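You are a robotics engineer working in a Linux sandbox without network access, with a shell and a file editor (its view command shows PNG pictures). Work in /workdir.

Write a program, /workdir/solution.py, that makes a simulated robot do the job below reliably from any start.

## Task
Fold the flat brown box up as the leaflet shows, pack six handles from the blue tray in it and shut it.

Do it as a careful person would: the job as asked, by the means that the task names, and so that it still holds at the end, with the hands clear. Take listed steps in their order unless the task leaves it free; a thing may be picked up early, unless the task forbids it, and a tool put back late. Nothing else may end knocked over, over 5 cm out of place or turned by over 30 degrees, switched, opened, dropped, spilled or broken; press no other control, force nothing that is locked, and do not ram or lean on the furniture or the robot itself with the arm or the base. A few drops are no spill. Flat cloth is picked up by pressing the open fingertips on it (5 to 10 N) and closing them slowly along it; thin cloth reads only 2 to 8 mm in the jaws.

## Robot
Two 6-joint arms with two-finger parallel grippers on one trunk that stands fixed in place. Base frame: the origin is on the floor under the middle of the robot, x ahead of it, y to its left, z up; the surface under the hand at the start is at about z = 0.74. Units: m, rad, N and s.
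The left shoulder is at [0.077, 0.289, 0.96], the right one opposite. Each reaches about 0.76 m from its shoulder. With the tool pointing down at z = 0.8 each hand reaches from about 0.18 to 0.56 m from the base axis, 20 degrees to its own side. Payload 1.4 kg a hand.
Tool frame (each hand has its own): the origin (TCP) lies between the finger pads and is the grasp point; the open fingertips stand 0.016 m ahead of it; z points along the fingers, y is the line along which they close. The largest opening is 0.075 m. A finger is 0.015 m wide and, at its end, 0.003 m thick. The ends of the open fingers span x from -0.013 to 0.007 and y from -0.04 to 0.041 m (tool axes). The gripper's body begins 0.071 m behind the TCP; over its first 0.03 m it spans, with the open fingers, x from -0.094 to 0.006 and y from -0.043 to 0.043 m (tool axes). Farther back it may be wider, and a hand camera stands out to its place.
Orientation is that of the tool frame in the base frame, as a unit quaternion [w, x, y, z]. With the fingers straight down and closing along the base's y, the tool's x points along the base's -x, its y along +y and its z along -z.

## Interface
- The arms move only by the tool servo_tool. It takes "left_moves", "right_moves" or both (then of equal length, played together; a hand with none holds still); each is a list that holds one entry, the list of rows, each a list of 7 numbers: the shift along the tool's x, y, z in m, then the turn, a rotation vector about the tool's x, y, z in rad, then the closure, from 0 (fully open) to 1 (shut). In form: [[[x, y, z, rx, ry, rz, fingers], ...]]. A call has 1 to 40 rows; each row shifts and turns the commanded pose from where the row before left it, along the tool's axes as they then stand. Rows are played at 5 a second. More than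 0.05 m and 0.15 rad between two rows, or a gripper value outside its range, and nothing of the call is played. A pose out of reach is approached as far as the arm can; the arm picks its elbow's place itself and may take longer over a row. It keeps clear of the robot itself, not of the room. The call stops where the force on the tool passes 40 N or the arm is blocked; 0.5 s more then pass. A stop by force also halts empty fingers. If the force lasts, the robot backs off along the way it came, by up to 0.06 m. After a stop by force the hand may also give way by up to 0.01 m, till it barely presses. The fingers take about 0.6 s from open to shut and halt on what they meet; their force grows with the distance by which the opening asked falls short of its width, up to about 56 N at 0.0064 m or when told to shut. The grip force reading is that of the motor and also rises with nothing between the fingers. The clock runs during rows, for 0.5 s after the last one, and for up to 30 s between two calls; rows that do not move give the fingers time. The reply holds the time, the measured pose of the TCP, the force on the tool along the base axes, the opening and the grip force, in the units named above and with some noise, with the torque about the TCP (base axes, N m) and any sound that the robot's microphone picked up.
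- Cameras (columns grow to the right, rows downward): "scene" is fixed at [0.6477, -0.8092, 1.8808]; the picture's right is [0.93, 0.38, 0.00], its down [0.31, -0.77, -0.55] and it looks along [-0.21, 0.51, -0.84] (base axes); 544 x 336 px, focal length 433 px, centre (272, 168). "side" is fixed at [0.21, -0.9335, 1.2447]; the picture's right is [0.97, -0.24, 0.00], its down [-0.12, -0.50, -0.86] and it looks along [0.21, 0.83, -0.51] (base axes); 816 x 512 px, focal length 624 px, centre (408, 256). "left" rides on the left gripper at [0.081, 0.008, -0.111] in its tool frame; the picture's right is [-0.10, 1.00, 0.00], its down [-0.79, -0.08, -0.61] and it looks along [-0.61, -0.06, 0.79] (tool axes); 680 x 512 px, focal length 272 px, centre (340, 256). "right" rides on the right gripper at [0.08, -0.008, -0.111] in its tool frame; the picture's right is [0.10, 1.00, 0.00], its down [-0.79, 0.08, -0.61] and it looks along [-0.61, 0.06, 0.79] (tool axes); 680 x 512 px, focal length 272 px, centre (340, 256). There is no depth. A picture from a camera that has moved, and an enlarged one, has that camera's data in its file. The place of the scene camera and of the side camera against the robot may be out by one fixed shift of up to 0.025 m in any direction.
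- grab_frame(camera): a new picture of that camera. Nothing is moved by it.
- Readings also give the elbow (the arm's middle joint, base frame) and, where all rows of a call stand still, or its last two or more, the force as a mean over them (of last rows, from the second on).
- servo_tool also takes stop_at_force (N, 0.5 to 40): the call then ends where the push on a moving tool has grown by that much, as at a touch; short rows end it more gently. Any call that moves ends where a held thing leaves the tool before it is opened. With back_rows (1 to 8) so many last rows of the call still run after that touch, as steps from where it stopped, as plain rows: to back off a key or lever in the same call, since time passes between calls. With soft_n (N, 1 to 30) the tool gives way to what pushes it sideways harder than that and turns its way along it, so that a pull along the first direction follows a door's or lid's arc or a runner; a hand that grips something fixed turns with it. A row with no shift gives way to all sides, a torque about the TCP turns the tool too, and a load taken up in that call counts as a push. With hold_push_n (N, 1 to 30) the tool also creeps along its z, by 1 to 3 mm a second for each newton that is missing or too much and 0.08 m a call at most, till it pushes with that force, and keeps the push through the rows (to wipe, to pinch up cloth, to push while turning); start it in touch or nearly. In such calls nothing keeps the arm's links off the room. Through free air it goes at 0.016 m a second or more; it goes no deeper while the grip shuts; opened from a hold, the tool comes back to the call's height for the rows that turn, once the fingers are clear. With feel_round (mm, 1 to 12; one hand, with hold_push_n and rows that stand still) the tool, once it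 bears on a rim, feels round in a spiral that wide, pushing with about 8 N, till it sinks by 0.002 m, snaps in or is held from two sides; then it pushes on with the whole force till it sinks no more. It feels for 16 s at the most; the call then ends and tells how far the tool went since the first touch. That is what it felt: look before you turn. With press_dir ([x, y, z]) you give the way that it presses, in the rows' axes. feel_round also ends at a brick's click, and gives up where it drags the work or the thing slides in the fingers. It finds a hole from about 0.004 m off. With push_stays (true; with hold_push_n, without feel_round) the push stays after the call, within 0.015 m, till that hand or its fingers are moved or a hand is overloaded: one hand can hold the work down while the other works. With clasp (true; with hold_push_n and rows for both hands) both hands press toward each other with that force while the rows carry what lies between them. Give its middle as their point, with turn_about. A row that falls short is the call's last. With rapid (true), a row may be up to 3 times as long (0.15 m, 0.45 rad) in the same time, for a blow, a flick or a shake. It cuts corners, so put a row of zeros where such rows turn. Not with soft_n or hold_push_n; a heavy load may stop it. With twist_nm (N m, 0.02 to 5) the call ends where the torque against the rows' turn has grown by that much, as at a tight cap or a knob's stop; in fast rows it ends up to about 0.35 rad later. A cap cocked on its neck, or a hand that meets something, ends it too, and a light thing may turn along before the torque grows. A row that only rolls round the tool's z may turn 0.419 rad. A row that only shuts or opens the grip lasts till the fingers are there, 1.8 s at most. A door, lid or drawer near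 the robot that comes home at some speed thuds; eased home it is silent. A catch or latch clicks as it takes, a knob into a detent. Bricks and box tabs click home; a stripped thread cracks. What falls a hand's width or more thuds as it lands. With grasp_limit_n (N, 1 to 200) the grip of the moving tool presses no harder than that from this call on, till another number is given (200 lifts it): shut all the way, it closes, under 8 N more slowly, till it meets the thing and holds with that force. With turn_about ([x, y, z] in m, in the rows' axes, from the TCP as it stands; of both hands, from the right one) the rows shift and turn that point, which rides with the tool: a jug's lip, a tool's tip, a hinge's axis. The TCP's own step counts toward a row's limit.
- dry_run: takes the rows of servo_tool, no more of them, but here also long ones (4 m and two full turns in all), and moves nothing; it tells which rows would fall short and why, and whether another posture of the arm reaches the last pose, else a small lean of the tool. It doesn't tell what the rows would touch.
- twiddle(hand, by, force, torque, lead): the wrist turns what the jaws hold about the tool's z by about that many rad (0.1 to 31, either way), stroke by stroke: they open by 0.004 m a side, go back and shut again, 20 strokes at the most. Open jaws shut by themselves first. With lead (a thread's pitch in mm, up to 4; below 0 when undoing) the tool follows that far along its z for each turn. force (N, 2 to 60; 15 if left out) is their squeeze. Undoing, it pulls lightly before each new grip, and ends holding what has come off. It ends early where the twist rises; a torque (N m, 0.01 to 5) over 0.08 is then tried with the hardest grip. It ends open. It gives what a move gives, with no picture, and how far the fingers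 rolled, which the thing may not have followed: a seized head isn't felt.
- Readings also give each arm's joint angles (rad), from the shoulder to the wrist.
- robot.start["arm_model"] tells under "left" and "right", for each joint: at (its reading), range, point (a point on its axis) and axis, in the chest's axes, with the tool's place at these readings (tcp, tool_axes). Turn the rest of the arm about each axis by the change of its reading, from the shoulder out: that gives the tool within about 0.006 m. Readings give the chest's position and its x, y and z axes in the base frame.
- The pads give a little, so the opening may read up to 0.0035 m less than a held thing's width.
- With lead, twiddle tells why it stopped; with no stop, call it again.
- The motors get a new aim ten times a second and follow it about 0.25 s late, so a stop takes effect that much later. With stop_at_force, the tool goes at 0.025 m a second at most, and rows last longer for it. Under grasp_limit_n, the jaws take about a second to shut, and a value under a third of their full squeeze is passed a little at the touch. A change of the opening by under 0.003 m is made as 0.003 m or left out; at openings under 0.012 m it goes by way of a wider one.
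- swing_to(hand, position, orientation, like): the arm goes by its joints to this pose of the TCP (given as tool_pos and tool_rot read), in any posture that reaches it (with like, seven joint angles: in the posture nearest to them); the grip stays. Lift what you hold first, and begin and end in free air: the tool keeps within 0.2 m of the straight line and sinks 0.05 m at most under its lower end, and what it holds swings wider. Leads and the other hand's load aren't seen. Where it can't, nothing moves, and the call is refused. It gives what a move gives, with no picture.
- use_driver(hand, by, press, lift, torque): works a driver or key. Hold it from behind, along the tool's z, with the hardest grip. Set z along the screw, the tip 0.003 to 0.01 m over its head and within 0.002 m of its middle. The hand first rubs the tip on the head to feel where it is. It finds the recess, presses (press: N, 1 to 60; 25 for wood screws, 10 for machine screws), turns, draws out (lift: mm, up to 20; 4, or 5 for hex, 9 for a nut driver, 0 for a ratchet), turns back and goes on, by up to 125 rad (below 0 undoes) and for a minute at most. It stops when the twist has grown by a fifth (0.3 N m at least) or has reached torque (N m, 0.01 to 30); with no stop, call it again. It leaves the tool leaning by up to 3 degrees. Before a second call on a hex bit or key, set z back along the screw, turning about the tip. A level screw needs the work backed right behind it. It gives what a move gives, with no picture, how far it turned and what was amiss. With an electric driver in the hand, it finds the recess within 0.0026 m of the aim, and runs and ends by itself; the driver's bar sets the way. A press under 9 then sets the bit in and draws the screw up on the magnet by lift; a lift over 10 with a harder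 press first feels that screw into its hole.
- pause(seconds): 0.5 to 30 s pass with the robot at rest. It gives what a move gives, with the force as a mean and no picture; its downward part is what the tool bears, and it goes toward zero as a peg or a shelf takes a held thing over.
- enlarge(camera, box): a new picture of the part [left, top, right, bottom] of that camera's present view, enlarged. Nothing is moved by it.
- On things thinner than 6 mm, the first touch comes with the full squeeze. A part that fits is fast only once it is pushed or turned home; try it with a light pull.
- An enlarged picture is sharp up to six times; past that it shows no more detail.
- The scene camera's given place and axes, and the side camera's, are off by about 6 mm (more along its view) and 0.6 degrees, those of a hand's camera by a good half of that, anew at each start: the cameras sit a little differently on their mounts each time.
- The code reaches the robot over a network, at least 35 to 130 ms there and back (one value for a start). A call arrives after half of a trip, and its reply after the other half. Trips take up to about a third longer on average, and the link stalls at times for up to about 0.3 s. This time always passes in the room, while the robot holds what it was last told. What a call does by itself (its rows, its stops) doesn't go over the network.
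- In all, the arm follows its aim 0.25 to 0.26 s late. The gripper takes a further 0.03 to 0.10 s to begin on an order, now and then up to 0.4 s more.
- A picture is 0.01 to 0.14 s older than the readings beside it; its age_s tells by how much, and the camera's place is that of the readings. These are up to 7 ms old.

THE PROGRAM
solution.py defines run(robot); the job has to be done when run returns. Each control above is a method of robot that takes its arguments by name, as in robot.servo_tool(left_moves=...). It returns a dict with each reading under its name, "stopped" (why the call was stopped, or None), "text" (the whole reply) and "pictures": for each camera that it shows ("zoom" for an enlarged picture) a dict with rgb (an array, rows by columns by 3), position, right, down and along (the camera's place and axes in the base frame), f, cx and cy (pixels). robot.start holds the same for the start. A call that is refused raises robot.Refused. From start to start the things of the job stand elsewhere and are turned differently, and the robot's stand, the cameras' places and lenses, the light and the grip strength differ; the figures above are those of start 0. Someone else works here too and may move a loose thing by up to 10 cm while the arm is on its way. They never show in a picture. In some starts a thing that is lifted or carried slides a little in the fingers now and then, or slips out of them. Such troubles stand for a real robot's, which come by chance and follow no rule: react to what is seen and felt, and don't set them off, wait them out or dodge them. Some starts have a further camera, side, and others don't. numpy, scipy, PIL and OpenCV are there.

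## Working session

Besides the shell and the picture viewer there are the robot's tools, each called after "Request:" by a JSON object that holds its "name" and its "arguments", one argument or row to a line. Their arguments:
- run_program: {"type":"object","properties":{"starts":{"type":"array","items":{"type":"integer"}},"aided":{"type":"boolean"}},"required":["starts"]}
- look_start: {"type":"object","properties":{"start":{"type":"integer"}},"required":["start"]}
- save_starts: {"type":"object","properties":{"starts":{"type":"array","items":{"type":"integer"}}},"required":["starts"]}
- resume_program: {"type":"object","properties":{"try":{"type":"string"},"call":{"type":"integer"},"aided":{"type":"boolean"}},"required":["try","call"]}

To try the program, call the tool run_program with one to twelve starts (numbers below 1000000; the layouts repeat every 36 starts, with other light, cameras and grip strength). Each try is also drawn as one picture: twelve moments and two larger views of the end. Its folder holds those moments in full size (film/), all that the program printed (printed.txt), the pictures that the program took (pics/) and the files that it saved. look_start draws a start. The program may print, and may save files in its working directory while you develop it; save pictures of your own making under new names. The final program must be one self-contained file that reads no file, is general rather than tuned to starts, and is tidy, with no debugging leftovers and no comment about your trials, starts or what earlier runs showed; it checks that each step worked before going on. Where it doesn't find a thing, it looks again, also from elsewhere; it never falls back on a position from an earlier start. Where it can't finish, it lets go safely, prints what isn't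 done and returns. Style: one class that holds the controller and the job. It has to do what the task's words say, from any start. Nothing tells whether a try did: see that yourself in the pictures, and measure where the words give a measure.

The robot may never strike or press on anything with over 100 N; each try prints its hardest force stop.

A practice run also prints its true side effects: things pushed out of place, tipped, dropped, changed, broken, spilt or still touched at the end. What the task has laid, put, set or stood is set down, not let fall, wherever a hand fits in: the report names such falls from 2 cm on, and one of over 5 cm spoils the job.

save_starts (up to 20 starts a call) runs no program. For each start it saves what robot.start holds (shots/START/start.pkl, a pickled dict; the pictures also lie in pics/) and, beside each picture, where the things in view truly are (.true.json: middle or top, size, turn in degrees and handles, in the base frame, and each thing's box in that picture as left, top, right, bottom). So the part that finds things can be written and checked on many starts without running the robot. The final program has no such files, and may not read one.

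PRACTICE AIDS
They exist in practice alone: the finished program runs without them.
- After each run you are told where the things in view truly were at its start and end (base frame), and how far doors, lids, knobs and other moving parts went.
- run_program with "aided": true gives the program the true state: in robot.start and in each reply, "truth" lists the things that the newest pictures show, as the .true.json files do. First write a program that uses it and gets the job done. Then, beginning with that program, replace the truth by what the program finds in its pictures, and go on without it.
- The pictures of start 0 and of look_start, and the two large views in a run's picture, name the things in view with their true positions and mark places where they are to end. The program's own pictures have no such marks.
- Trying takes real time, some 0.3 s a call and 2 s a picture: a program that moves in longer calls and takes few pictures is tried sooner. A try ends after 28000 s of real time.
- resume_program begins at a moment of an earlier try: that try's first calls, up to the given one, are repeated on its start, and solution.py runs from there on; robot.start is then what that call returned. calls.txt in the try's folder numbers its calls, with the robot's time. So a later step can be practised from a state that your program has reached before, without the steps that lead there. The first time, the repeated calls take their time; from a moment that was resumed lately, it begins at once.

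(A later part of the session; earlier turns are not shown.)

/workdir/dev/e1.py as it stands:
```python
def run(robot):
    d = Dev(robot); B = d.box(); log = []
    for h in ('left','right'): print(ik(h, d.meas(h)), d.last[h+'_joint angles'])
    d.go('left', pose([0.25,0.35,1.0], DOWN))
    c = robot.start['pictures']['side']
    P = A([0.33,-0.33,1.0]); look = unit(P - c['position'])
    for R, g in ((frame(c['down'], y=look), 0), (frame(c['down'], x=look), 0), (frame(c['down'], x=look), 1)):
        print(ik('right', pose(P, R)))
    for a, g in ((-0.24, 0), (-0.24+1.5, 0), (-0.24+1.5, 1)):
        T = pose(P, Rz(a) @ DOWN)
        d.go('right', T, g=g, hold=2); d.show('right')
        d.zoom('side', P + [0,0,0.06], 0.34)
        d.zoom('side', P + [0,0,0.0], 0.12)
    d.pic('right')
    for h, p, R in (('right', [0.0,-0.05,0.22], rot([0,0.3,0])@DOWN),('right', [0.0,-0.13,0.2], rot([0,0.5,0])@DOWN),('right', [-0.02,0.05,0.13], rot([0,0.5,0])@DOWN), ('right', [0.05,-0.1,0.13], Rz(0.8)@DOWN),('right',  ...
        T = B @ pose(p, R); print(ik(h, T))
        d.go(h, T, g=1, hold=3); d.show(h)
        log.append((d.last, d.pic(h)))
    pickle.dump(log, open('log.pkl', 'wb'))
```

```bash
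cd /workdir/src; cat a_geo.py b_vis.py
```

```text
"""Folds a flat mailer box, packs the six handles from the blue tray into it and shuts it.

Lengths are in metres and hinge angles in degrees, except where a name or a docstring says millimetres.
The box frame has its origin on the table under the middle of the base, u toward the side wall that is
farther from the robot, v toward the front wall and z up.
"""
import itertools

import cv2
import numpy as np
from scipy.ndimage import map_coordinates
from scipy.spatial.transform import Rotation

A, inv, norm, rad, deg = np.array, np.linalg.inv, np.linalg.norm, np.radians, np.degrees
TABLE = 0.74
UP = A([0, 0, 1.0])


# ---------------------------------------------------------------- geometry

def mm(*values):
    return A(values, float) / 1000


def unit(vector):
    return A(vector, float) / norm(vector)


def rot(vector):
    return Rotation.from_rotvec(A(vector, float)).as_matrix()


def rotvec(R):
    return Rotation.from_matrix(R).as_rotvec()


def pose(point=(0, 0, 0), R=np.eye(3)):
    T = np.eye(4)
    T[:3, :3], T[:3, 3] = R, point
    return T


def move(T, points):
    return A(points) @ T[:3, :3].T + T[:3, 3]


def turn_about(point, vector):
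    R = rot(vector)
    return pose(point - R @ point, R)


def axes(z, x):
    z = unit(z)
    x = unit(A(x, float) - np.dot(x, z) * z)
    return np.c_[x, np.cross(z, x), z]


def raised(T, millimetres):
    return pose(UP * millimetres / 1000) @ T


def difference(T, T0):
    """The shift and the turn that lead from T0 to T, in the axes that both are given in."""
    return np.r_[T[:3, 3] - T0[:3, 3], rotvec(T[:3, :3] @ T0[:3, :3].T)]


def nudged(T, change):
    return pose(T[:3, 3] + change[:3], rot(change[3:]) @ T[:3, :3])


def place_pose(place):
    return pose([place[0], place[1], TABLE], rot(UP * place[2]))


# ---------------------------------------------------------------- the arms

HANDS = ('left', 'right')
SHOULDER = {'left': A([0.06, 0.3, 0.96]), 'right': A([0.06, -0.3, 0.96])}
UPPER_ARM, FOREARM, FOREARM_BEND = 0.264, 0.2523, 0.2405
WRIST_RANGE = A([1.536, 1.536, 2.059])
STIFFNESS = A([80, 80, 80, 10, 10, 10.0])
TIP = pose([0, 0, 0.016])


def forward(hand, q):
    """The TCP's pose for the six joint angles."""
    out, across = A([np.cos(q[0]), np.sin(q[0]), 0]), A([-np.sin(q[0]), np.cos(q[0]), 0])
    way = lambda pitch: np.sin(pitch) * out + np.cos(pitch) * UP
    link = way(q[1] + q[2] + q[3])
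    wrist = SHOULDER[hand] + 0.02 * out + UPPER_ARM * way(q[1]) + FOREARM * way(q[1] + q[2] - FOREARM_BEND) + 0.074 * link
    z = np.cos(q[4]) * link + np.sin(q[4]) * across
    x = rot(z * q[5]) @ np.cross(across, link)
    return pose(wrist + 0.1665 * z + 0.044 * x, np.c_[x, np.cross(z, x), z])


def posture(hand, T):
    """Joint angles for a pose of the TCP, the Jacobian there, the joints' places and the room left to the limits."""
    x, z = T[:3, 0], T[:3, 2]
    wrist = T[:3, 3] - 0.1665 * z - 0.044 * x
    heading = np.arctan2(*(wrist - SHOULDER[hand])[[1, 0]])
    out, across = A([np.cos(heading), np.sin(heading), 0]), A([-np.sin(heading), np.cos(heading), 0])
    way = lambda pitch: np.sin(pitch) * out + np.cos(pitch) * UP
    pitch = np.arctan2(z @ out, z[2]) % (2 * np.pi)
    shoulder, knuckle = SHOULDER[hand] + 0.02 * out, wrist - 0.074 * way(pitch)
    span = norm(knuckle - shoulder)
    bend = np.arccos(np.clip((span ** 2 - UPPER_ARM ** 2 - FOREARM ** 2) / (2 * UPPER_ARM * FOREARM), -1, 1))
    lift = np.arctan2((knuckle - shoulder) @ out, knuckle[2] - shoulder[2]) - np.arctan2(
        FOREARM * np.sin(bend), UPPER_ARM + FOREARM * np.cos(bend))
    level = np.cross(across, way(pitch))
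    q = A([heading, lift, bend + FOREARM_BEND, pitch - lift - bend - FOREARM_BEND, np.arcsin(np.clip(z @ across, -1, 1)),
           np.arctan2(np.cross(level, x) @ z, level @ x)])
    joints = A([SHOULDER[hand], shoulder, shoulder + UPPER_ARM * way(lift), knuckle, wrist, wrist])
    shafts = A([UP, across, across, across, -level, z])
    room = min(*(WRIST_RANGE - abs(q[3:])), 3.05 - q[2], 8 * (UPPER_ARM + FOREARM - span))
    return dict(q=q, J=np.c_[np.cross(shafts, T[:3, 3] - joints), shafts].T, joints=joints, room=room)


# An arm's errors: the offsets of its six joint readings, and a shift of the whole arm.
JOINT_OFFSET = rad([0, -1.7, 2.3, 0, 0, 0])
JOINT_SPREAD = rad([0.5, 0.5, 0.5, 2.5, 2.5, 2.5])
SAG, SAG_LEVER = A([0, 0.09, -0.03, 0.09, 0.09, 0]), A([0, 0.33, 0.2, 0.03, 0, 0])
FINGER_SET = pose(mm(-1.1, -0.3, 0.7))


def sag(T, J):
    """How far each joint bends under the hand's weight, beyond what is usual."""
    weight = np.r_[-UP, np.cross(UP, T[:3, :3] @ [-0.04, 0, -0.1])]
    return SAG * (J.T @ weight - SAG_LEVER)


def true_tool(hand, reading, errors):
    """Where the TCP is when it is read at this pose."""
    arm = posture(hand, reading)
    return pose(errors[6:]) @ forward(hand, arm['q'] + errors[:6] + sag(reading, arm['J'])) @ FINGER_SET


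HAND_BALLS = A([
    (0, 0, 8, 7), (-4, 0, -8, 11), (-8, 0, -28, 17), (-35, 0, -30, 14), (-12, 0, -50, 25), (-45, 0, -50, 22),
    (-78, 0, -52, 17), (-12, 25, -75, 20), (-12, -25, -75, 20), (-45, 25, -75, 20), (-45, -25, -75, 20),
    (-78, 25, -78, 20), (-78, -25, -78, 20), (-44, 0, -110, 34), (-44, 0, -145, 34), (-44, 0, -178, 34),
    (20, 0, -118, 10), (50, 0, -115, 10), (80, 0, -111, 20)]) / 1000


def arm_balls(hand, T):
    """Balls (x, y, z, radius) that cover the hand and its arm."""
    arm = posture(hand, T)
    _, shoulder, elbow, knuckle, wrist, _ = arm['joints']
    shaft, back = arm['J'][3:, 4], np.cross(unit(knuckle - elbow), arm['J'][3:, 3])
    balls = [[*(wrist + 0.05 * shaft), 0.035], [*(knuckle + 0.045 * shaft + 0.02 * unit(wrist - knuckle)), 0.03],
             [*knuckle, 0.04]]
    balls += [[*(elbow + (knuckle - elbow) * t + back * 0.058 * (1 - t)), 0.035] for t in np.linspace(0, 0.85, 6)]
    balls += [[*(shoulder + (elbow - shoulder) * t), 0.042] for t in np.linspace(0.4, 1, 4)]
    return np.vstack([np.c_[move(T, HAND_BALLS[:, :3]), HAND_BALLS[:, 3]], balls])


def clearance(balls, others):
    return float((norm(balls[:, None, :3] - others[None, :, :3], axis=2) - balls[:, None, 3] - others[None, :, 3]).min())


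def body_clearance(balls):
    return 1.0


# ---------------------------------------------------------------- the blank

CARD = 0.0028


def blank_panels():
    """The panels of the blank: parent, a point of the crease, the way out from it, outline (mm)."""
    both = lambda half: half + [(-u, v) for u, v in half[::-1]]
    table = {
        'base': (None, (0, 0), 0, both([(86.5, -76.5), (86.5, 76.5)])),
        'front': ('base', (0, 76.5), 90, both([(88, 76.5), (88, 124.7)])),
        'rim': ('front', (0, 124.7), 90, both([(83.3, 124.7), (83, 131.5)])),
        'inner': ('rim', (0, 131.5), 90, both([(83, 131.5), (80.3, 176.5)])),
        'back': ('base', (0, -76.5), -90, both([(86.5, -124.7), (86.5, -76.5)])),
        'lid': ('back', (0, -124.7), -90, both([(82, -267), (82, -124.7)])),
        'flap': ('lid', (0, -267), -90, both([(64.7, -305), (77, -267)])),
    }
    for name, k in (('far', 1), ('near', -1)):
        flip = lambda points: [(k * u, v) for u, v in points][::k]
        table[name + ' side'] = ('base', (k * 86.5, 0), 90 - 90 * k,
                                 flip([(86.5, -73.1), (134.4, -73.1), (134.4, 73.1), (86.5, 73.1)]))
        table[name + ' front ear'] = (name + ' side', (k * 110, 73.1), 90,
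                                      flip([(89.5, 73.1), (132, 73.1), (132, 113), (122, 132), (89.5, 132)]))
        table[name + ' back ear'] = (name + ' side', (k * 110, -73.1), -90,
                                     flip([(89.5, -127), (122, -127), (132, -107), (132, -73.1), (89.5, -73.1)]))
        table[name + ' wing'] = ('lid', (k * 82, -200), 90 - 90 * k,
                                 flip([(82, -258), (121.3, -243), (121.3, -173), (113, -156), (105, -143),
                                       (95, -133), (82, -127.5)]))
    panels = {}
    for name, (parent, point, way, outline) in table.items():
        corners = np.c_[A(outline) / 1000, np.full(len(outline), CARD / 2)]
        panels[name] = dict(parent=parent, point=A([point[0] / 1000, point[1] / 1000, CARD / 2]), way=rad(way),
                            axis=np.cross(rot(UP * rad(way))[:, 0], UP), corners=corners,
                            chain=(panels[parent]['chain'] + [name]) if parent else [])
    return panels


PANELS = blank_panels()
NAMES = list(PANELS)
HINGES = NAMES[1:]


def edge_samples(step=0.005):
    """Points along every panel's outline and along the slots: place, direction, panel, kind."""
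    rows = []
    for k, (name, panel) in enumerate(PANELS.items()):
        creases = [p for n, p in PANELS.items() if p['parent'] and name in (n, p['parent'])]
        lines = [(a, b, None) for a, b in zip(panel['corners'], np.roll(panel['corners'], -1, 0))]
        if name == 'base':
            lines += [(A([u, 0.0698, CARD]), A([u + 0.034, 0.0698, CARD]), SLOT) for u in (-0.064, 0.030)]
        for a, b, kind in lines:
            length = norm(b - a)
            folded = any(max(norm(np.cross(q - p['point'], p['axis'])) for q in (a, b)) < 0.001
                         for p in creases)
            count = int(length / step)
            for t in (np.arange(count) + 0.5) / max(count, 1):
                point = a + (b - a) * t
                if name == 'inner' and point[1] > 0.176 and 0.03 < abs(point[0]) < 0.064:
                    point = point + [0, 0.0025, 0]
                rows.append([*point, *(b - a) / length, k, kind or (CREASE if folded else CUT)])
    rows = A(rows)
    return rows[:, :3], rows[:, 3:6], rows[:, 6].astype(int), rows[:, 7].astype(int)


CREASE, CUT, SLOT = range(3)
EDGE_POINT, EDGE_WAY, EDGE_PANEL, EDGE_KIND = edge_samples()


def carried_by(hinge):
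    return [k for k, name in enumerate(NAMES) if hinge in PANELS[name]['chain']]


def panel_poses(B, angles):
    """For each panel, the map from the flat blank to where it is now."""
    poses = {'base': B}
    for name in HINGES:
        panel = PANELS[name]
        poses[name] = poses[panel['parent']] @ turn_about(panel['point'], panel['axis'] * rad(angles[name]))
    return poses


def card_hits(poses, eye, points):
    """For each panel, how far along the ray from eye to each point it is met (1 is at the point)."""
    hits = np.full((len(NAMES), len(points)), np.inf)
    for k, name in enumerate(NAMES):
        back = inv(poses[name])
        origin = move(back, eye)
        rays = move(back, points) - origin
        t = (CARD / 2 - origin[2]) / np.where(abs(rays[:, 2]) < 1e-9, 1e-9, rays[:, 2])
        flat = origin[:2] + rays[:, :2] * t[:, None]
        corners = PANELS[name]['corners'][:, :2]
        sides = np.roll(corners, -1, 0) - corners
        inward = np.c_[-sides[:, 1], sides[:, 0]]
        inside = (flat @ inward.T >= np.sum(corners * inward, 1)).all(1) & (t > 0)
        hits[k, inside] = t[inside]
    return hits


def prepare(picture):
    """Adds the colour planes that the searches use."""
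    rgb = cv2.GaussianBlur(picture['rgb'].astype(np.float32), (0, 0), 0.8)
    red, green, blue = rgb[..., 0], rgb[..., 1], rgb[..., 2]
    brown = (red - blue > 0.2 * red + 3) & (green > blue)
    return dict(picture, hue=(green - (red + blue) / 2) / np.maximum(red - blue, 8), light=np.log(rgb.mean(2) + 6),
                brown=brown, other=cv2.dilate((~brown).astype(np.uint8), np.ones((5, 5), np.uint8)))


def pixels(view, C, points):
    local = (A(points) - C[:3, 3]) @ C[:3, :3]
    return local[..., :2] / np.maximum(local[..., 2:], 1e-3) * view['f'] + [view['cx'], view['cy']]


def sample(plane, uv, order=1, outside=None):
    extra = dict(mode='nearest') if outside is None else dict(mode='constant', cval=outside)
    return map_coordinates(plane, [uv[..., 1] - 0.5, uv[..., 0] - 0.5], order=order, **extra)


def visible_edges(view, C, B, angles, only=None):
    """The card's edges that this camera should see: outlines against the table, and cut edges before card."""
    poses = panel_poses(B, angles)
    index = np.arange(len(EDGE_KIND)) if only is None else np.flatnonzero(np.isin(EDGE_PANEL, only))
    T = A([poses[name] for name in NAMES])[EDGE_PANEL[index]]
    point = np.einsum('nij,nj->ni', T[:, :3, :3], EDGE_POINT[index]) + T[:, :3, 3]
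    way, normal = np.einsum('nij,nj->ni', T[:, :3, :3], EDGE_WAY[index]), T[:, :3, 2]
    eye = C[:3, 3]
    ray = point - eye
    across = np.cross(way, ray)
    across /= norm(across, axis=1, keepdims=True)
    across *= np.sign(np.sum(across * np.cross(way, normal), 1) + 1e-12)[:, None]
    rim = point + normal * (CARD / 2 * np.sign(np.sum(normal * across, 1)))[:, None]
    distance = norm(ray, axis=1)
    hidden = card_hits(poses, eye, point)
    hidden[EDGE_PANEL[index], np.arange(len(index))] = np.inf
    seen = (hidden.min(0) > 1 - 0.004 / distance) & (ray @ C[:3, 2] > 0.04)
    beyond = np.minimum(*[card_hits(poses, eye, rim + across * gap).min(0) for gap in (0.0012, 0.004)])
    kind = EDGE_KIND[index]
    outline = np.isinf(beyond) & (kind != SLOT)
    before_card = (kind == SLOT) | ((kind == CUT) & np.isfinite(beyond) & ((beyond - 1) * distance > 0.008))
    point = np.where(outline[:, None], rim, point)
    uv = pixels(view, C, point)
    along = pixels(view, C, point + way * 1e-4) - uv
    scale = norm(along, axis=1) / 1e-4
    along /= scale[:, None] * 1e-4 + 1e-12
    out = np.c_[-along[:, 1], along[:, 0]]
    out *= np.sign(np.sum(out * (pixels(view, C, point + across * 1e-4) - uv), 1))[:, None]
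    keep = seen & (outline | before_card) & (sample(view['other'], uv, 0, 1) == 0)
    found = dict(point=point, uv=uv, along=along, out=out, outline=outline, panel=EDGE_PANEL[index],
                 worth=np.clip(scale * 0.005 / 5, 0, 1))
    return {key: value[keep] for key, value in found.items()}, poses


def edge_response(view, edges, reach):
    """How much like the expected edge the picture looks across each one; 1 is a clear edge."""
    offsets = np.arange(-reach - 4, reach + 4.01, 0.5)
    line = edges['uv'][:, None] + offsets[None, :, None] * edges['out'][:, None]
    band = line[None] + A([-2.0, 0, 2.0])[:, None, None, None] * edges['along'][None, :, None]
    hue, light = sample(view['hue'], band).mean(0), sample(view['light'], band).mean(0)
    run = lambda plane, kernel: cv2.filter2D(plane, -1, A([kernel], np.float32), borderType=cv2.BORDER_REPLICATE)
    step = run(hue, np.r_[np.ones(4), 0, -np.ones(4)] / 4) / 0.05
    dark = np.minimum(run(light, np.r_[np.ones(4) / 4, np.zeros(2), -np.ones(5) / 5, np.zeros(6)]),
                      run(light, np.r_[np.zeros(6), -np.ones(5) / 5, np.zeros(2), np.ones(4) / 4])) / 0.10
    shade = abs(run(light, np.r_[np.ones(4), 0, -np.ones(4)] / 4)) / 0.25
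    response = np.where(edges['outline'][:, None], step, np.maximum(dark, np.minimum(shade, 0.9)))
    response[sample(view['other'], line, 0, 1) > 0] = 0
    return offsets[8:-8], response[:, 8:-8]


def edge_score(view, C, B, angles, only=None, reach=2):
    """Evidence for a state of the box: edges found where it puts them count for it, missing ones against."""
    edges, _ = visible_edges(view, C, B, angles, only)
    if not len(edges['uv']):
        return 0.0
    offsets, response = edge_response(view, edges, reach)
    best = (np.clip(response, 0, 1) * (1 - 0.3 * (offsets / reach) ** 2)).max(1)
    return float(np.sum((best - 0.45) * edges['worth']))


def fit_box(view, camera, state, cover, angles, free, reaches):
    """Fits the state and the free hinges (name: spread in degrees) to one picture.

    The state ends with the box's place; camera gives the camera's pose for a state.
    """
    count = len(state)
    prior = np.r_[state, rad([angles[name] for name in free])]
    known = np.diag(np.r_[np.zeros(count), rad(list(free.values())) ** -2.0])
    known[:count, :count] = inv(cover)
    x, angles = prior.copy(), dict(angles)
    swings = [difference(camera(state + step), camera(state)) / 1e-5 for step in np.eye(count)[:-3] * 1e-5]
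    for reach in reaches:
        C, B = camera(x[:count]), place_pose(x[count - 3:count])
        edges, poses = visible_edges(view, C, B, angles)
        if len(edges['uv']) < 10:
            return None
        miss, strength = edge_misses(view, edges, reach)
        P = edges['point']
        pull = np.stack([np.sum((pixels(view, C, P + e) - edges['uv']) * edges['out'], 1) / 1e-5
                         for e in np.eye(3) * 1e-5], 1)
        motions = [-swing[:3] - np.cross(swing[3:], P - C[:3, 3]) for swing in swings]
        motions += [A([1.0, 0, 0]), A([0, 1.0, 0]), np.cross(UP, P - B[:3, 3])]
        for name in free:
            T, moved = poses[name], np.isin(edges['panel'], carried_by(name))
            motions.append(np.cross(T[:3, :3] @ PANELS[name]['axis'], P - move(T, PANELS[name]['point'])) * moved[:, None])
        J = np.stack([np.sum(pull * motion, 1) for motion in motions], 1)
        trust = (strength > 0.5) * edges['worth'] * np.where(edges['outline'], 1, 0.3) / max(1.5, reach / 2) ** 2
        change = np.zeros(len(x))
        for _ in range(5):
            weight = trust / (1 + ((miss - J @ change) / max(0.8, reach / 4)) ** 2)
            information = J.T @ (J * weight[:, None]) + known
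            change = np.linalg.solve(information, J.T @ (weight * miss) + known @ (prior - x))
        x += change
        angles.update(zip(free, deg(x[count:])))
    good, cover = (strength > 0.5) & (abs(miss - J @ change) < 1.5), inv(information)
    return dict(state=x[:count], cover=cover[:count, :count], angles=angles, edges=edges, ok=good,
                doubts=dict(zip(free, deg(np.sqrt(np.diag(cover)[count:])))),
                good=float(np.sum(good * edges['worth'])), share=float(np.average(good, weights=edges['worth'])))


def edge_misses(view, edges, reach):
    """How far across itself each edge lies from the likeliest edge in the picture, and how clear that one is."""
    offsets, response = edge_response(view, edges, reach)
    rows, last = np.arange(len(response)), len(offsets) - 2
    j = np.clip((np.minimum(response, 1.0) + 0.1 * response - 0.2 * abs(offsets) / reach).argmax(1), 1, last)
    for _ in range(3):
        j = np.clip(j + (response[rows, j + 1] > response[rows, j]) - (response[rows, j - 1] > response[rows, j]), 1, last)
    a, b, c = response[rows, j - 1], response[rows, j], response[rows, j + 1]
    return offsets[j] + np.clip(0.25 * (a - c) / np.minimum(a - 2 * b + c, -1e-6), -0.5, 0.5), b


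FINGER = A([[6.3, 23.3, -60], [6.3, 23.4, -50], [6.3, 15.6, -31], [6.3, 7.5, -12], [6.3, 2.6, 15.3], [6.3, 0, 15.3],
            [-5.7, 0, 15.3], [-23.4, 0, -8], [-42.9, 0, -38]]) / 1000


def fit_mount(view, mount, gap):
    """Corrects the camera's place on the hand by the outline of the open fingers."""
    points, ways = [], []
    for k in (1, -1):
        corners = (FINGER + [0, gap / 2, 0]) * [1, k, 1]
        for a, b, count in zip(corners, corners[1:], (1, 5, 5, 8, 2, 4, 6, 6)):
            points += [a + (b - a) * t for t in (np.arange(count) + 0.5) / count]
            ways += [unit(b - a) * k] * count
    points, ways = A(points), A(ways)
    light = cv2.GaussianBlur(view['rgb'].max(2).astype(np.float32), (0, 0), 0.6)
    shifted = lambda x: pose(mount[:3, 3] + x[:3], mount[:3, :3] @ rot(x[3:]))
    spread, x = np.r_[[0.003] * 3, [0.0045] * 3], np.zeros(6)
    for reach in (20, 14, 10, 6, 4, 3, 3):
        uv = pixels(view, shifted(x), points)
        along = pixels(view, shifted(x), points + ways * 1e-4) - uv
        out = np.c_[-along[:, 1], along[:, 0]] / norm(along, axis=1, keepdims=True)
        offsets = np.arange(-reach, reach + 0.01, 0.25)
        across = lambda shift: sample(light, uv[:, None] + (offsets + shift)[None, :, None] * out[:, None])
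        response = across(1) - across(-1)
        miss, clear = offsets[response.argmax(1)], response.max(1) > 12
        J = np.stack([np.sum((pixels(view, shifted(x + e), points) - uv) * out, 1) / 1e-5 for e in np.eye(6) * 1e-5], 1)
        change = np.zeros(6)
        for _ in range(5):
            weight = clear / 0.36 / (1 + ((miss - J @ change) / max(0.4, reach / 6)) ** 2)
            change = np.linalg.solve(J.T @ (J * weight[:, None]) + np.diag(spread ** -2.0), J.T @ (weight * miss) - x / spread ** 2)
        x += change
    return shifted(x), int(np.sum(clear & (abs(miss - J @ change) < 1)))


def camera_pose(picture):
    return pose(picture['position'], np.c_[picture['right'], picture['down'], picture['along']])
```

```bash
cd /workdir/src; cat c_ctl.py d_job.py
```

```text
# ---------------------------------------------------------------- the controller and the job

ERRORS = {'left': slice(0, 9), 'right': slice(9, 18)}
PARK = {'left': pose([0.27, 0.27, 0.96], axes(-UP, [-1, 0, 0])), 'right': pose([0.27, -0.33, 0.96], axes(-UP, [-1, 0, 0]))}
LOCAL_SPREAD = np.r_[[0.0008] * 3, [rad(0.35)] * 3]
TRAVEL_HEIGHT = TABLE + 0.11
FULL_WIDTH = 75
PRESS = 19.5


class Unfinished(Exception):
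    """A step that could not be done."""


class BoxPacker:
    """Moves the arms, keeps track of the box and does the job step by step."""

    def __init__(self, robot):
        self.robot, self.reading = robot, robot.start
        self.command = {hand: self.measured(hand) for hand in HANDS}
        self.width = {hand: FULL_WIDTH for hand in HANDS}
        self.trim = {hand: np.zeros(6) for hand in HANDS}
        self.local = {hand: np.zeros(6) for hand in HANDS}
        self.angles = {name: 0.0 for name in HINGES}
        self.mount = {}
        self.state = self.cover = None

    # ------------------------------------------------------------ what is known

    def start_estimate(self, place, spread):
        """Sets up the estimate: each arm's errors, which nearly cancel at the work, and the box's place."""
        self.state, self.cover = np.r_[np.zeros(18), place], np.diag(np.r_[np.zeros(18), spread] ** 2)
        work = pose([place[0], place[1], TABLE + 0.02], axes(-UP, [-1, 0, 0]))
        for hand, part in ERRORS.items():
            site = work if hand == 'right' else pose([0, 0.15, 0]) @ work
            self.state[part][:6] = JOINT_OFFSET
            spread = np.diag(np.r_[JOINT_SPREAD, [0.004 if hand == 'right' else 0.012] * 3])
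            spread[6:, :6] = -posture(hand, site)['J'][:3] * JOINT_SPREAD
            self.state[part][6:] = -posture(hand, site)['J'][:3] @ JOINT_OFFSET
            self.cover[part, part] = spread @ spread.T

    @property
    def B(self):
        return place_pose(self.state[-3:])

    def doubt(self, shift, turn):
        """The box may have moved by about so many millimetres and degrees."""
        self.cover[-3:, -3:] += np.diag([shift / 1000, shift / 1000, rad(turn)]) ** 2

    def measured(self, hand):
        w, x, y, z = self.reading[hand + '_tool_rot']
        return pose(self.reading[hand + '_tool_pos'], Rotation.from_quat([x, y, z, w]).as_matrix())

    def gap(self, hand):
        return self.reading[hand + '_finger_gap'] * 1000

    def tool(self, hand):
        return nudged(true_tool(hand, self.measured(hand), self.state[ERRORS[hand]]), self.local[hand])

    def tip(self, hand):
        """The pose of the point between the fingertips, in the box frame."""
        return inv(self.B) @ self.tool(hand) @ TIP

    # ------------------------------------------------------------ moving

    def aim(self, hand, tip, force=(0, 0, 0), at=None):
        """The command that puts the fingertips at tip and lets them push there, or at another point (box frame)."""
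        B, errors = self.B, self.state[ERRORS[hand]]
        T = pose(-errors[6:]) @ nudged(B @ tip @ inv(TIP), -self.local[hand]) @ inv(FINGER_SET)
        arm, force = posture(hand, T), B[:3, :3] @ force
        lever = move(B, tip[:3, 3] if at is None else at) - (B @ tip @ inv(TIP))[:3, 3]
        give = arm['J'].T @ np.r_[force, np.cross(lever, force)] / STIFFNESS
        return forward(hand, arm['q'] - errors[:6] - sag(T, arm['J']) + self.trim[hand] + give)

    def play(self, hand, path, **options):
        """Plays (command, width in millimetres) pairs, with rows put in between as needed. True if all were played."""
        rows, commands, last = [], [], self.command[hand]
        for target, width in path:
            step = difference(target, last)
            count = int(max(norm(step[:3]) / 0.047, norm(step[3:]) / 0.147)) + 1
            for k in range(1, count + 1):
                commands.append(nudged(last, step * k / count))
                row = difference(inv(([self.command[hand]] + commands)[-2]) @ commands[-1], np.eye(4))
                rows.append([*map(float, row), float(np.clip(1 - width / FULL_WIDTH, 0, 1))])
            last, self.width[hand] = target, width
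        for k in range(0, len(rows), 40):
            self.reading = self.robot.servo_tool(**{hand + '_moves': [rows[k:k + 40]]}, **options)
            self.command[hand] = commands[k:k + 40][-1]
            if self.reading['stopped'] or 'out of reach' in self.reading['text']:
                self.command[hand] = self.measured(hand)
                return False
        return True

    def go(self, hand, *commands, width=None, rest=0, **options):
        width = self.width[hand] if width is None else width
        return self.play(hand, [(T, width) for T in commands + commands[-1:] * rest], **options)

    def grip(self, hand, width, **options):
        return self.go(hand, self.command[hand], width=width, **options)

    def wait(self, seconds):
        self.reading = self.robot.pause(seconds=seconds)

    def travel(self, hand, target, width=None, height=TRAVEL_HEIGHT):
        """Goes through free air to a command: up, across by the joints, and down."""
        here = self.command[hand]
        if norm(difference(self.measured(hand), here)[3:]) > rad(1.5):
            here = self.command[hand] = self.measured(hand)
        lifted = lambda T: raised(T, max(0.0, height - T[2, 3]) * 1000)
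        q0, q1 = posture(hand, lifted(here))['q'], posture(hand, lifted(target))['q']
        count = int(max(abs(q1 - q0).max() / 0.11, norm(target[:3, 3] - here[:3, 3]) / 0.04)) + 1
        across = [lifted(forward(hand, q0 + (q1 - q0) * k / count)) for k in range(count + 1)]
        return self.go(hand, *across, target, width=width, rest=1)

    def approach(self, hand, tip, width, height=TRAVEL_HEIGHT):
        self.trim[hand] = np.zeros(6)
        return self.travel(hand, self.aim(hand, tip), width, height)

    def settle(self, hand, tip):
        """Goes to a pose in free air and takes out what the joints' friction leaves of the way."""
        self.go(hand, self.aim(hand, tip), rest=1)
        for _ in range(2):
            miss = difference(tip, self.tip(hand))
            if norm(miss[:2]) < 0.0012 and abs(miss[2]) < 0.003 and norm(miss[3:]) < rad(0.6):
                break
            wanted = posture(hand, self.aim(hand, tip))['q'] - self.trim[hand]
            self.trim[hand] += np.clip(0.7 * (wanted - posture(hand, self.measured(hand))['q']), -0.05, 0.05)
            self.go(hand, self.aim(hand, tip), rest=1)

    def park(self, hand):
        self.travel(hand, PARK[hand], FULL_WIDTH)

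    def choose(self, hand, options, poses, handled=(), cost=lambda option: 0, avoid=()):
        """The option whose fingertip poses (box frame) leave most room to joint limits, card and the other arm."""
        panels = panel_poses(self.B, self.angles)
        card = np.vstack([move(panels[name], EDGE_POINT[EDGE_PANEL == k]) for k, name in enumerate(NAMES)
                          if name not in handled or name == 'base'])
        card = np.c_[card, np.full(len(card), CARD / 2)][card[:, 2] > TABLE + 0.012]
        other = HANDS[hand == 'left']
        obstacles = np.vstack([card] + [arm_balls(other, T) + [0, 0, 0, 0.012]
                                        for T in [self.measured(other)] + [self.B @ tip for tip in avoid]])
        rated = []
        for option in options:
            tools = [self.B @ tip @ inv(TIP) for tip in poses(option)]
            room = min(posture(hand, T)['room'] for T in tools)
            balls = np.vstack([arm_balls(hand, T) for T in tools])
            free = min(clearance(balls, obstacles), body_clearance(balls))
            rated.append((min(room, 0.25) + min(room - 0.08, 0) * 5 + min(free, 0.008) * 25 - cost(option), room, free, option))
        _, room, free, option = max(rated, key=lambda entry: entry[0])
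        self.note('choose', hand, option, 'room %.2f free %.0f' % (room, free * 1000))
        return option

    def note(self, *words):
        pass

    # ------------------------------------------------------------ looking

    def picture(self, hand):
        view = prepare(self.robot.grab_frame(camera=hand)['pictures'][hand])
        if hand not in self.mount:
            self.mount[hand], _ = fit_mount(view, inv(self.measured(hand)) @ camera_pose(view), self.gap(hand) / 1000)
        return view

    def camera(self, hand, state):
        """The pose of a hand's camera for a state that begins with the tool's passing error."""
        return nudged(true_tool(hand, self.measured(hand), state[6:][ERRORS[hand]]), state[:6]) @ self.mount[hand]

    def fit(self, hand, view, place, angles, free, reaches):
        state, cover = np.r_[np.zeros(6), self.state[:-3], place], np.diag(np.r_[LOCAL_SPREAD ** 2, np.zeros(21)])
        cover[6:, 6:] = self.cover
        return fit_box(view, lambda x: self.camera(hand, x), state, cover, angles, free, reaches)

    def accept(self, hand, found):
        self.local[hand], self.state = found['state'][:6], found['state'][6:]
        self.cover, self.angles = found['cover'][6:, 6:], found['angles']

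    # ------------------------------------------------------------ flaps that lie on the table

    def crease(self, name, along=0.0):
        """A frame on the table under a panel's crease, with x pointing out over the panel."""
        panel = PANELS[name]
        return pose(panel['point'] * [1, 1, 0], rot(UP * panel['way'])) @ pose(mm(0, along, 0))

    @staticmethod
    def jaws(crease, stance, x, z, width, roll):
        """The tip pose with the inner fingertip at (x, z) in a crease's frame and the outer one roll degrees above it."""
        _, side, lean = stance
        R = rot([0, -rad(roll), 0])
        middle = mm(x, 0, z + 6 * abs(np.sin(rad(lean)))) + R @ mm(width / 2, 0, 0)
        return crease @ pose(middle, R @ rot([rad(lean), 0, 0]) @ axes(-UP, [0, side, 0]))

    def fold_flap(self, hand, name, hinges, length, goal, spots, deepest=55, most=170):
        """Creases a flap until it stays at the goal angle: one finger holds the card down, the other one folds."""
        for _ in range(8):
            angle = sum(self.angles[hinge] for hinge in hinges)
            if angle > goal - 8:
                return
            self.stroke(hand, name, hinges, length, angle, min(goal / 0.6 + 8, most), spots, deepest)
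            if most < goal / 0.6 and angle > 30:
                return
        raise Unfinished('the %s would not stay up' % name)

    def stroke(self, hand, name, hinges, length, angle, top, spots, deepest):
        flat = angle < 7
        roll0, roll1 = (-2, 26) if flat else (-2, 35) if angle < 45 else (10, 32)
        inset = min(deepest, (FULL_WIDTH - 6 - length * np.cos(rad(angle - roll0))) / np.cos(rad(roll0)))
        inset = min(inset, 18) if flat else inset
        top = min(top, 120 + max(0, inset - 25) * 2)
        above = length * np.sin(rad(min(angle, 90))) + 12

        def span(fold, roll):
            """The opening at which the outer finger holds the flap at this angle."""
            fold, roll = rad(fold), rad(roll)
            if fold - roll <= np.pi / 2:
                return inset * np.cos(roll) + length * np.cos(fold - roll) + 1.4 * np.sin(fold - roll)
            return (inset * np.sin(fold) + 2.8) / np.sin(fold - roll)

        def place(stance, width, roll, z=2.8):
            return self.jaws(self.crease(name, stance[0]), stance, -inset, z, width, roll)

        def press(width, roll, force=PRESS, squeeze=0):
            crease = self.crease(name, stance[0])
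            return self.aim(hand, place(stance, width, roll), crease[:3, :3] @ [-force / 14, 0, -force],
                            move(crease, mm(-inset, 0, 2.8))), width - squeeze

        opening = min(FULL_WIDTH, span(angle, roll0) + 6)
        stance = self.choose(
            hand, list(itertools.product(spots, (1, -1), (0, -10, 10, -20, 20))),
            lambda option: [place(option, opening, roll0, above), place(option, opening, roll0),
                            place(option, 55, roll1), place(option, 30, roll1)],
            [other for other in NAMES if hinges[0] in PANELS[other]['chain']],
            lambda option: abs(option[2]) / 150 + abs(option[0]) / 2000)
        self.approach(hand, place(stance, opening, roll0, above + 15), opening, TABLE + 0.08)
        self.look(hand, hinges)
        self.settle(hand, place(stance, opening, roll0, 9))
        self.play(hand, [(self.aim(hand, place(stance, opening, roll0, z)), opening) for z in (6, 3, 0, -3, -5)]
                  + [press(opening, roll0, force) for force in (7, 13, PRESS, PRESS)])
        self.note('planted', hand, name)
        self.play(hand, [press(span(angle, roll0), roll0, squeeze=4)] * 3, grasp_limit_n=12)
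        slack = np.clip(self.gap(hand) - span(angle, roll0), -4, 4)
        self.note('shut', hand, name, 'slack %.1f' % slack)
        held = length * np.sin(rad(angle - roll0)) - inset * np.sin(rad(roll0))
        carried = lambda roll: min(top, roll + deg(np.arcsin(min(0.9, (held + inset * np.sin(rad(roll))) / length))))
        lift = lambda a, b, count: [press(span(carried(roll), roll) + slack, roll, squeeze=3)
                                    for roll in np.linspace(a, b, count + 1)[1:]]
        if flat:
            path = lift(roll0, roll1, 9)
            self.play(hand, path + path[-1:] * 2 + [press(opening, roll, 16) for roll in (20, 14)])
        else:
            self.play(hand, lift(roll0, 18, 6))
            self.note('rolled', hand, name)
            path = lift(18, roll1, 4)
            if carried(roll1) - roll1 > 48:
                path += [press(span(fold, roll1), roll1, squeeze=2.5) for fold in np.linspace(carried(roll1), top, 8)[1:]]
            widths = np.linspace(path[-1][1], opening, 7)[1:]
            self.play(hand, path + path[-1:] * 20 + [press(width, roll) for width, roll in zip(widths, np.linspace(roll1, 14, 6))],
                      grasp_limit_n=30)
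        self.note('over', hand, name, 'top %.0f' % top)
        self.lift_off(hand, 58)
        self.doubt(3, 1)
        self.look(hand, hinges)
        self.note('off', hand, name)

    def lift_off(self, hand, height):
        """Takes a pressing hand straight up from where it really is."""
        tip = self.tip(hand)
        self.go(hand, self.aim(hand, raised(tip, 6)), self.aim(hand, raised(tip, height)), rest=1)

    # ------------------------------------------------------------ the ears

    def fold_ear(self, hand, side, end):
        name, wall = '%s %s ear' % (side, end), side + ' side'
        k, e = (1 if side == 'far' else -1), (1 if end == 'front' else -1)

        def grasp(angle, wall_angle, reach=38, depth=22, lean=0):
            M = panel_poses(np.eye(4), dict(self.angles, **{wall: wall_angle, name: angle}))[name]
            R = M[:3, :3] @ axes([-k, 0, 0], [0, k * e, 0]) @ rot([0, rad(lean), 0])
            return pose(move(M, mm(k * (86.5 + depth), e * (73.1 + reach), 1.4)), R)

        for _ in range(4):
            if self.angles[name] > 82:
                return
            start = lambda lean=0: grasp(self.angles[name], self.angles[wall], lean=lean)
            lean = self.choose(hand, (0, -12, 12, -24, 24),
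                               lambda lean: [raised(start(lean), 45)] + [grasp(a, 88, lean=lean) for a in
                                                                         np.linspace(self.angles[name], 155, 5)],
                               NAMES, lambda lean: abs(lean) / 150)
            self.approach(hand, raised(start(lean), 55), 36)
            self.look(hand, [name, wall])
            self.settle(hand, start(lean))
            self.grip(hand, 0, grasp_limit_n=40)
            self.note('pinch', hand, name)
            twist = lambda a, b, n: [self.aim(hand, grasp(angle, 88, lean=lean), [0, 0, -16]) for angle in np.linspace(a, b, n)]
            if self.gap(hand) > 1:
                self.go(hand, *twist(self.angles[name], 155, 22))
                self.wait(5)
                self.note('over', hand, name)
                self.go(hand, *twist(155, 90, 9), self.aim(hand, grasp(90, 88, lean=lean)), rest=1)
            self.grip(hand, 25)
            self.go(hand, raised(self.command[hand], 60), rest=1)
            self.doubt(4, 2)
            self.look(hand, [name, wall])
            self.note('off', hand, name)
        raise Unfinished('the %s would not stay in' % name)

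    # ------------------------------------------------------------ holding the box down

    def pin(self, hand, spots, leans, force, push=(0, 0), avoid=()):
        """Presses the shut fingers on card that lies on the table; leans are the ways (u, v) that the hand may tilt."""
        def tip(option):
            spot, lean, heading = option
            R = axes([-np.tan(rad(lean[0])), -np.tan(rad(lean[1])), -1], [np.cos(rad(heading)), np.sin(rad(heading)), 0])
            return pose(mm(*spot, 2.8 + 6 * abs(R[2, 0]) + 2.6 * abs(R[2, 1])), R)

        option = self.choose(hand, list(itertools.product(spots, leans, range(0, 360, 30))),
                             lambda option: [tip(option), raised(tip(option), 50)], avoid=avoid,
                             cost=lambda option: norm(option[1]) / 300)
        self.approach(hand, raised(tip(option), 60), 0)
        self.go(hand, *[self.aim(hand, raised(tip(option), z)) for z in (30, 12, 7, 3, -1, -5, -8)],
                *[self.aim(hand, tip(option), A([*push, -force]) * share) for share in (0.6, 0.8, 1, 1)])
        self.note('pinned', hand)

    # ------------------------------------------------------------ the front wall

    def raise_front(self, hand):
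        crease = self.crease('front')

        def step(stance, x, z, width, roll, force=(0, 0), squeeze=0):
            crease = self.crease('front', stance[0])
            tip = self.jaws(crease, stance, x, z, width, roll)
            return tip, crease[:3, :3] @ [force[0], 0, force[1]], move(crease, mm(x, 0, z)), width - squeeze

        def lift(stance):
            key = [(112, 14, -42, 0, 0), (110, 5, -42, 0, 0), (99, 5, -42, 0, 0), (96, 12, -42, 0, 0.3), (88, 24, -40, 0, 0.8),
                   (72, 32, -38, -1, 1.2), (52, 38, -35, -2.5, 1.5), (32, 42, -30, -4.5, 1.5), (16, 43, -26, -6.5, 1),
                   (3, 43, -22, -8, 0)]
            return [step(stance, x, z, 0, roll, (fx, fz)) for x, z, roll, fx, fz in key]

        def over(stance, start, end, count):
            path = []
            for turn in np.linspace(start, end, count):
                way = lambda angle: A([np.cos(rad(angle)), np.sin(rad(angle))])
                reach = np.interp(turn, [0, 60, 180], [2, 34, 36])
                x, z = [0, 49.6] + 6.8 * way(90 + turn / 2) + reach * way(90 + turn) + 1.4 * way(turn)
                x += np.interp(turn, [50, 110], [2.6, 0])
                roll = np.interp(turn, [0, 100, 170], [-22, -20, 0])
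                width = max(0, (1.4 - x) / np.cos(rad(roll)) + np.interp(turn, [20, 60, 90, 115], [-10, 10, 5, 0]))
                moment = 0.12 * rad(turn)
                inward = np.interp(turn, [0, 45, 100, 180], [5, 3.5, 3, 1])
                path.append(step(stance, x, z, width, roll, (-inward, -max(0, moment / 0.04 * np.sin(rad(turn)) - 1) - turn / 60)))
            return path

        stance = self.choose(hand, list(itertools.product((0,), (1, -1), (0, -12, 12, -24, 24))),
                             lambda option: [entry[0] for entry in lift(option)[::3] + over(option, 60, 180, 4)],
                             ['front', 'rim', 'inner', 'far front ear', 'near front ear'], lambda option: abs(option[2]) / 150)
        run = lambda path, **options: self.play(hand, [(self.aim(hand, *entry[:3]), entry[3]) for entry in path], **options)
        self.approach(hand, raised(lift(stance)[0][0], 40), 0)
        self.look(hand, ['inner', 'rim'])
        self.settle(hand, lift(stance)[0][0])
        for entry in lift(stance)[1:]:
            run([entry] * 2)
            self.note('lift', hand)
        self.wait(4)
        for a in range(0, 180, 20):
            run(over(stance, a, a + 20, 4), grasp_limit_n=30)
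            self.note('roll', hand, a + 20)
        self.grip(hand, 0, grasp_limit_n=50)
        self.wait(1)
        self.note('clamp', hand)
        self.grip(hand, 30)
        self.note('clamp', hand)
        self.lift_off(hand, 70)
```

```bash
cd /workdir/src; cat x_dev.py e1.py e2.py; cat ../dev/last.sh
```

```text
import os, pickle, builtins
np.set_printoptions(precision=4, suppress=True, linewidth=200)
_log = open('log.txt', 'w')
def log(*a): builtins.print(*a, file=_log, flush=True)
TN = {'front wall':'front','wall top':'rim','inner wall':'inner','back wall':'back','lid':'lid','lid flap':'flap','left side':'far side','right side':'near side','left front ear':'far front ear','right front ear':'near front ear','left back ear':'far back ear','right back ear':'near back ear','left lid wing':'far wing','right lid wing':'near wing'}
short = lambda k: ''.join(w[0] for w in k.split()) if ' ' in k else k
class Spy:
    def __init__(s, robot): s.r = robot; s.start = robot.start; s.Refused = robot.Refused; s.things = {}; s.handles = []; s.n = 0; s.take(robot.start)
    def take(s, r):
        for t in r.get('truth') or []: s.things[t['name'].replace('flat brown box', 'B').strip()] = t
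        if r.get('truth'): s.handles = [t for t in r['truth'] if t['name'] == 'handle']
        odd = [l for l in r.get('text','').split('\n') if not l.startswith(('left_','right_','clock','chest')) and 'joints allow' not in l and 'stops so far' not in l and l.strip()]
        if odd and 'left_tool_pos' in r and s.n: log('   NOTE', s.n, ' | '.join(odd)[:260])
        return r
    def __getattr__(s, name):
        def call(**kw):
            r = getattr(s.r, name)(**kw); s.n += 1
            return s.take(r)
        return call
    def angles(s): return {n: s.things.get('B '+k, {}).get('now', 0.) for k, n in TN.items()}
    def place(s): b = s.things['B']; return A([b['centre'][0], b['centre'][1], rad(b['yaw'] % 360 - 180)])
class Dev(BoxPacker):
    shots = ()
    def __init__(s, robot, name='x'):
        spy = Spy(robot)
        if 'left_tool_pos' not in spy.start: spy.start = spy.pause(seconds=0.5)
        super().__init__(spy); s.start = os.getcwd().split('start')[-1]; s.cams = None; s.t0 = spy.start['clock']
    KEEP = 'command width trim local angles mount state cover'.split()
    def save(s, tag):
        pickle.dump({k: getattr(s, k) for k in s.KEEP} | dict(things=s.robot.things), open('/workdir/dev/st_%s_%s.pkl' % (s.start, tag), 'wb'))
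        log('SAVED', tag, 'call', s.robot.n, 't', s.reading['clock'])
    def load(s, tag):
        d = pickle.load(open('/workdir/dev/st_%s_%s.pkl' % (s.start, tag), 'rb')); s.robot.things = d.pop('things') | s.robot.things
        for k, v in d.items(): setattr(s, k, v)
    def see(s, P=(0, 0, 20), size=0.35, cam='side'):
        if s.cams is None: s.cams = {}
        if cam not in s.cams: s.cams[cam] = s.robot.start.get('pictures', {}).get(cam) or s.robot.grab_frame(camera=cam)['pictures'][cam]
        c = s.cams[cam]; P = move(s.B, A(P) / 1000); u, v = pixels(c, camera_pose(c), P); w = size * c['f'] / ((P - c['position']) @ c['along']) / 2
        H, W = c['rgb'].shape[:2]; hh = w * H / W; u = np.clip(u, w, W - w); v = np.clip(v, hh, H - hh)
        s.robot.enlarge(camera=cam, box=[int(b) for b in (u - w, v - hh, u + w, v + hh)])
    def note(s, tag, hand=None, *words):
        if tag == 'choose' or hand not in HANDS: return log('  ', tag, hand, *words)
        if tag in s.shots: s.see(s.tip(hand)[:3, 3] * 1000)
        T = s.tip(hand); w = s.gap(hand); e = T[:3, 1] * w / 2; p = T[:3, 3] * 1000; r = lambda v: ' '.join('%.0f' % a for a in v)
        F = s.B[:3, :3].T @ A(s.reading[hand + '_wrist_force'])
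        log('%-7s' % tag, hand[0], 't%.0f' % s.reading['clock'], *words, '[%s|%s]' % (r(p - e), r(p + e)), 'F', r(F), 'gap %.1f g %.0f' % (w, s.reading[hand + '_grasp_force']),
            s.truth() if tag in s.shots or tag == 'off' else '')
    def truth(s):
        if 'B' not in s.robot.things: return ''
        p = s.robot.place()
        return 'box %.0f %.0f %.0f t%.0f ' % (p[0] * 1000, p[1] * 1000, deg(p[2]), s.robot.things['B']['tilt']) + ' '.join('%s=%.0f' % (short(k), v) for k, v in s.robot.angles().items() if abs(v) > 1.5)
def guard(f):
    def run(robot):
        try: f(robot)
        except Unfinished as e: log('UNFINISHED', e)
    return run
class Aided(Dev):
    def look(s, hand, hinges=(), reaches=(12, 8, 5, 3, 3)):
        view = s.picture(hand); p = s.robot.place()
        if norm(p[:2] - s.state[-3:-1]) > 0.006 or abs(p[2] - s.state[-1]) > 0.03: s.doubt(10, 4); s.state[-3:] = p
        f = s.fit(hand, view, s.state[-3:], s.robot.angles(), {n: 1.0 for n in HINGES}, reaches)
        if f is None or f['share'] < 0.6: log('   BAD LOOK', f and f['share']); s.angles = s.robot.angles(); return
        s.accept(hand, f)
    def begin(s):
        s.start_estimate(s.robot.place(), [0.002, 0.002, 0.01])
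        s.park('left')
        for p, z, x in (((0, 0, 130), -UP, [-1, 0, 0]), ((0, -30, 100), [0.3, 0, -1], [0, -1, 0]), ((0, -30, 100), [0, 0.3, -1], [-0.3, 1, 0])):
            s.approach('right', pose(mm(*p), axes(z, x)), 75); s.look('right', reaches=(30, 20, 12, 8, 5, 3, 3))
        log('cal', np.round(deg(s.state[9:15]), 1), np.round(s.state[15:18] * 1000), np.round(s.local['right'] * 1000, 1))
@guard
def run(robot):
    d = Aided(robot); 
    d.begin()
    for side in ('far', 'near'):
        d.fold_flap('right', side + ' side', [side + ' side'], 48, 87, (0, -40, 40))
    d.save('sides')
    for end in ('front', 'back'):
        for side in ('far', 'near'): d.fold_ear('right', side, end)
    d.save('ears')
@guard
def run(robot):
    d = Aided(robot); d.load('ears'); d.robot.n=203
    d.stroke('right', 'inner', ['rim','inner'], 47, 0, 40, (0,), 18)
    d.park('right')
    for p, z, x in (((0, 110, 110), [0,-.4,-1], [-1, 0, 0]), ((0, 130, 100), [0, -0.5, -1], [0, -1, 0])):
        d.approach('left', pose(mm(*p), axes(z, x)), 75); d.look('left', reaches=(30, 20, 12, 8, 5, 3, 3))
    log('cal', np.round(deg(d.state[:6]), 1), np.round(d.state[6:9] * 1000), np.round(d.local['left'] * 1000, 1))
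    d.park('left')
    d.pin('right', [(0,-30),(20,-30),(-20,-30)], [(u,v) for u in (-15,0,15) for v in (-10,-20,-30)], 20, (0,3),
          avoid=[pose(mm(0,55,50), axes(-UP,[k,0,0])) for k in (1,-1)])
    d.save('pinned')
    d.shots=('lift','roll','clamp')
    d.raise_front('left'); d.see(); d.note('off','left')
#!/bin/bash
# last.sh cols width [pattern] ; montage only of pictures newer than the resume point
cd /workdir; R=$(ls -d runs/* | tail -1); echo $R; tail -1 $R/calls.txt; cat $R/log.txt; python3 dev/mont.py ${1:-4} ${2:-450} $(ls $R/pics/${3:-*zoom}.png | tail -${4:-40})
```

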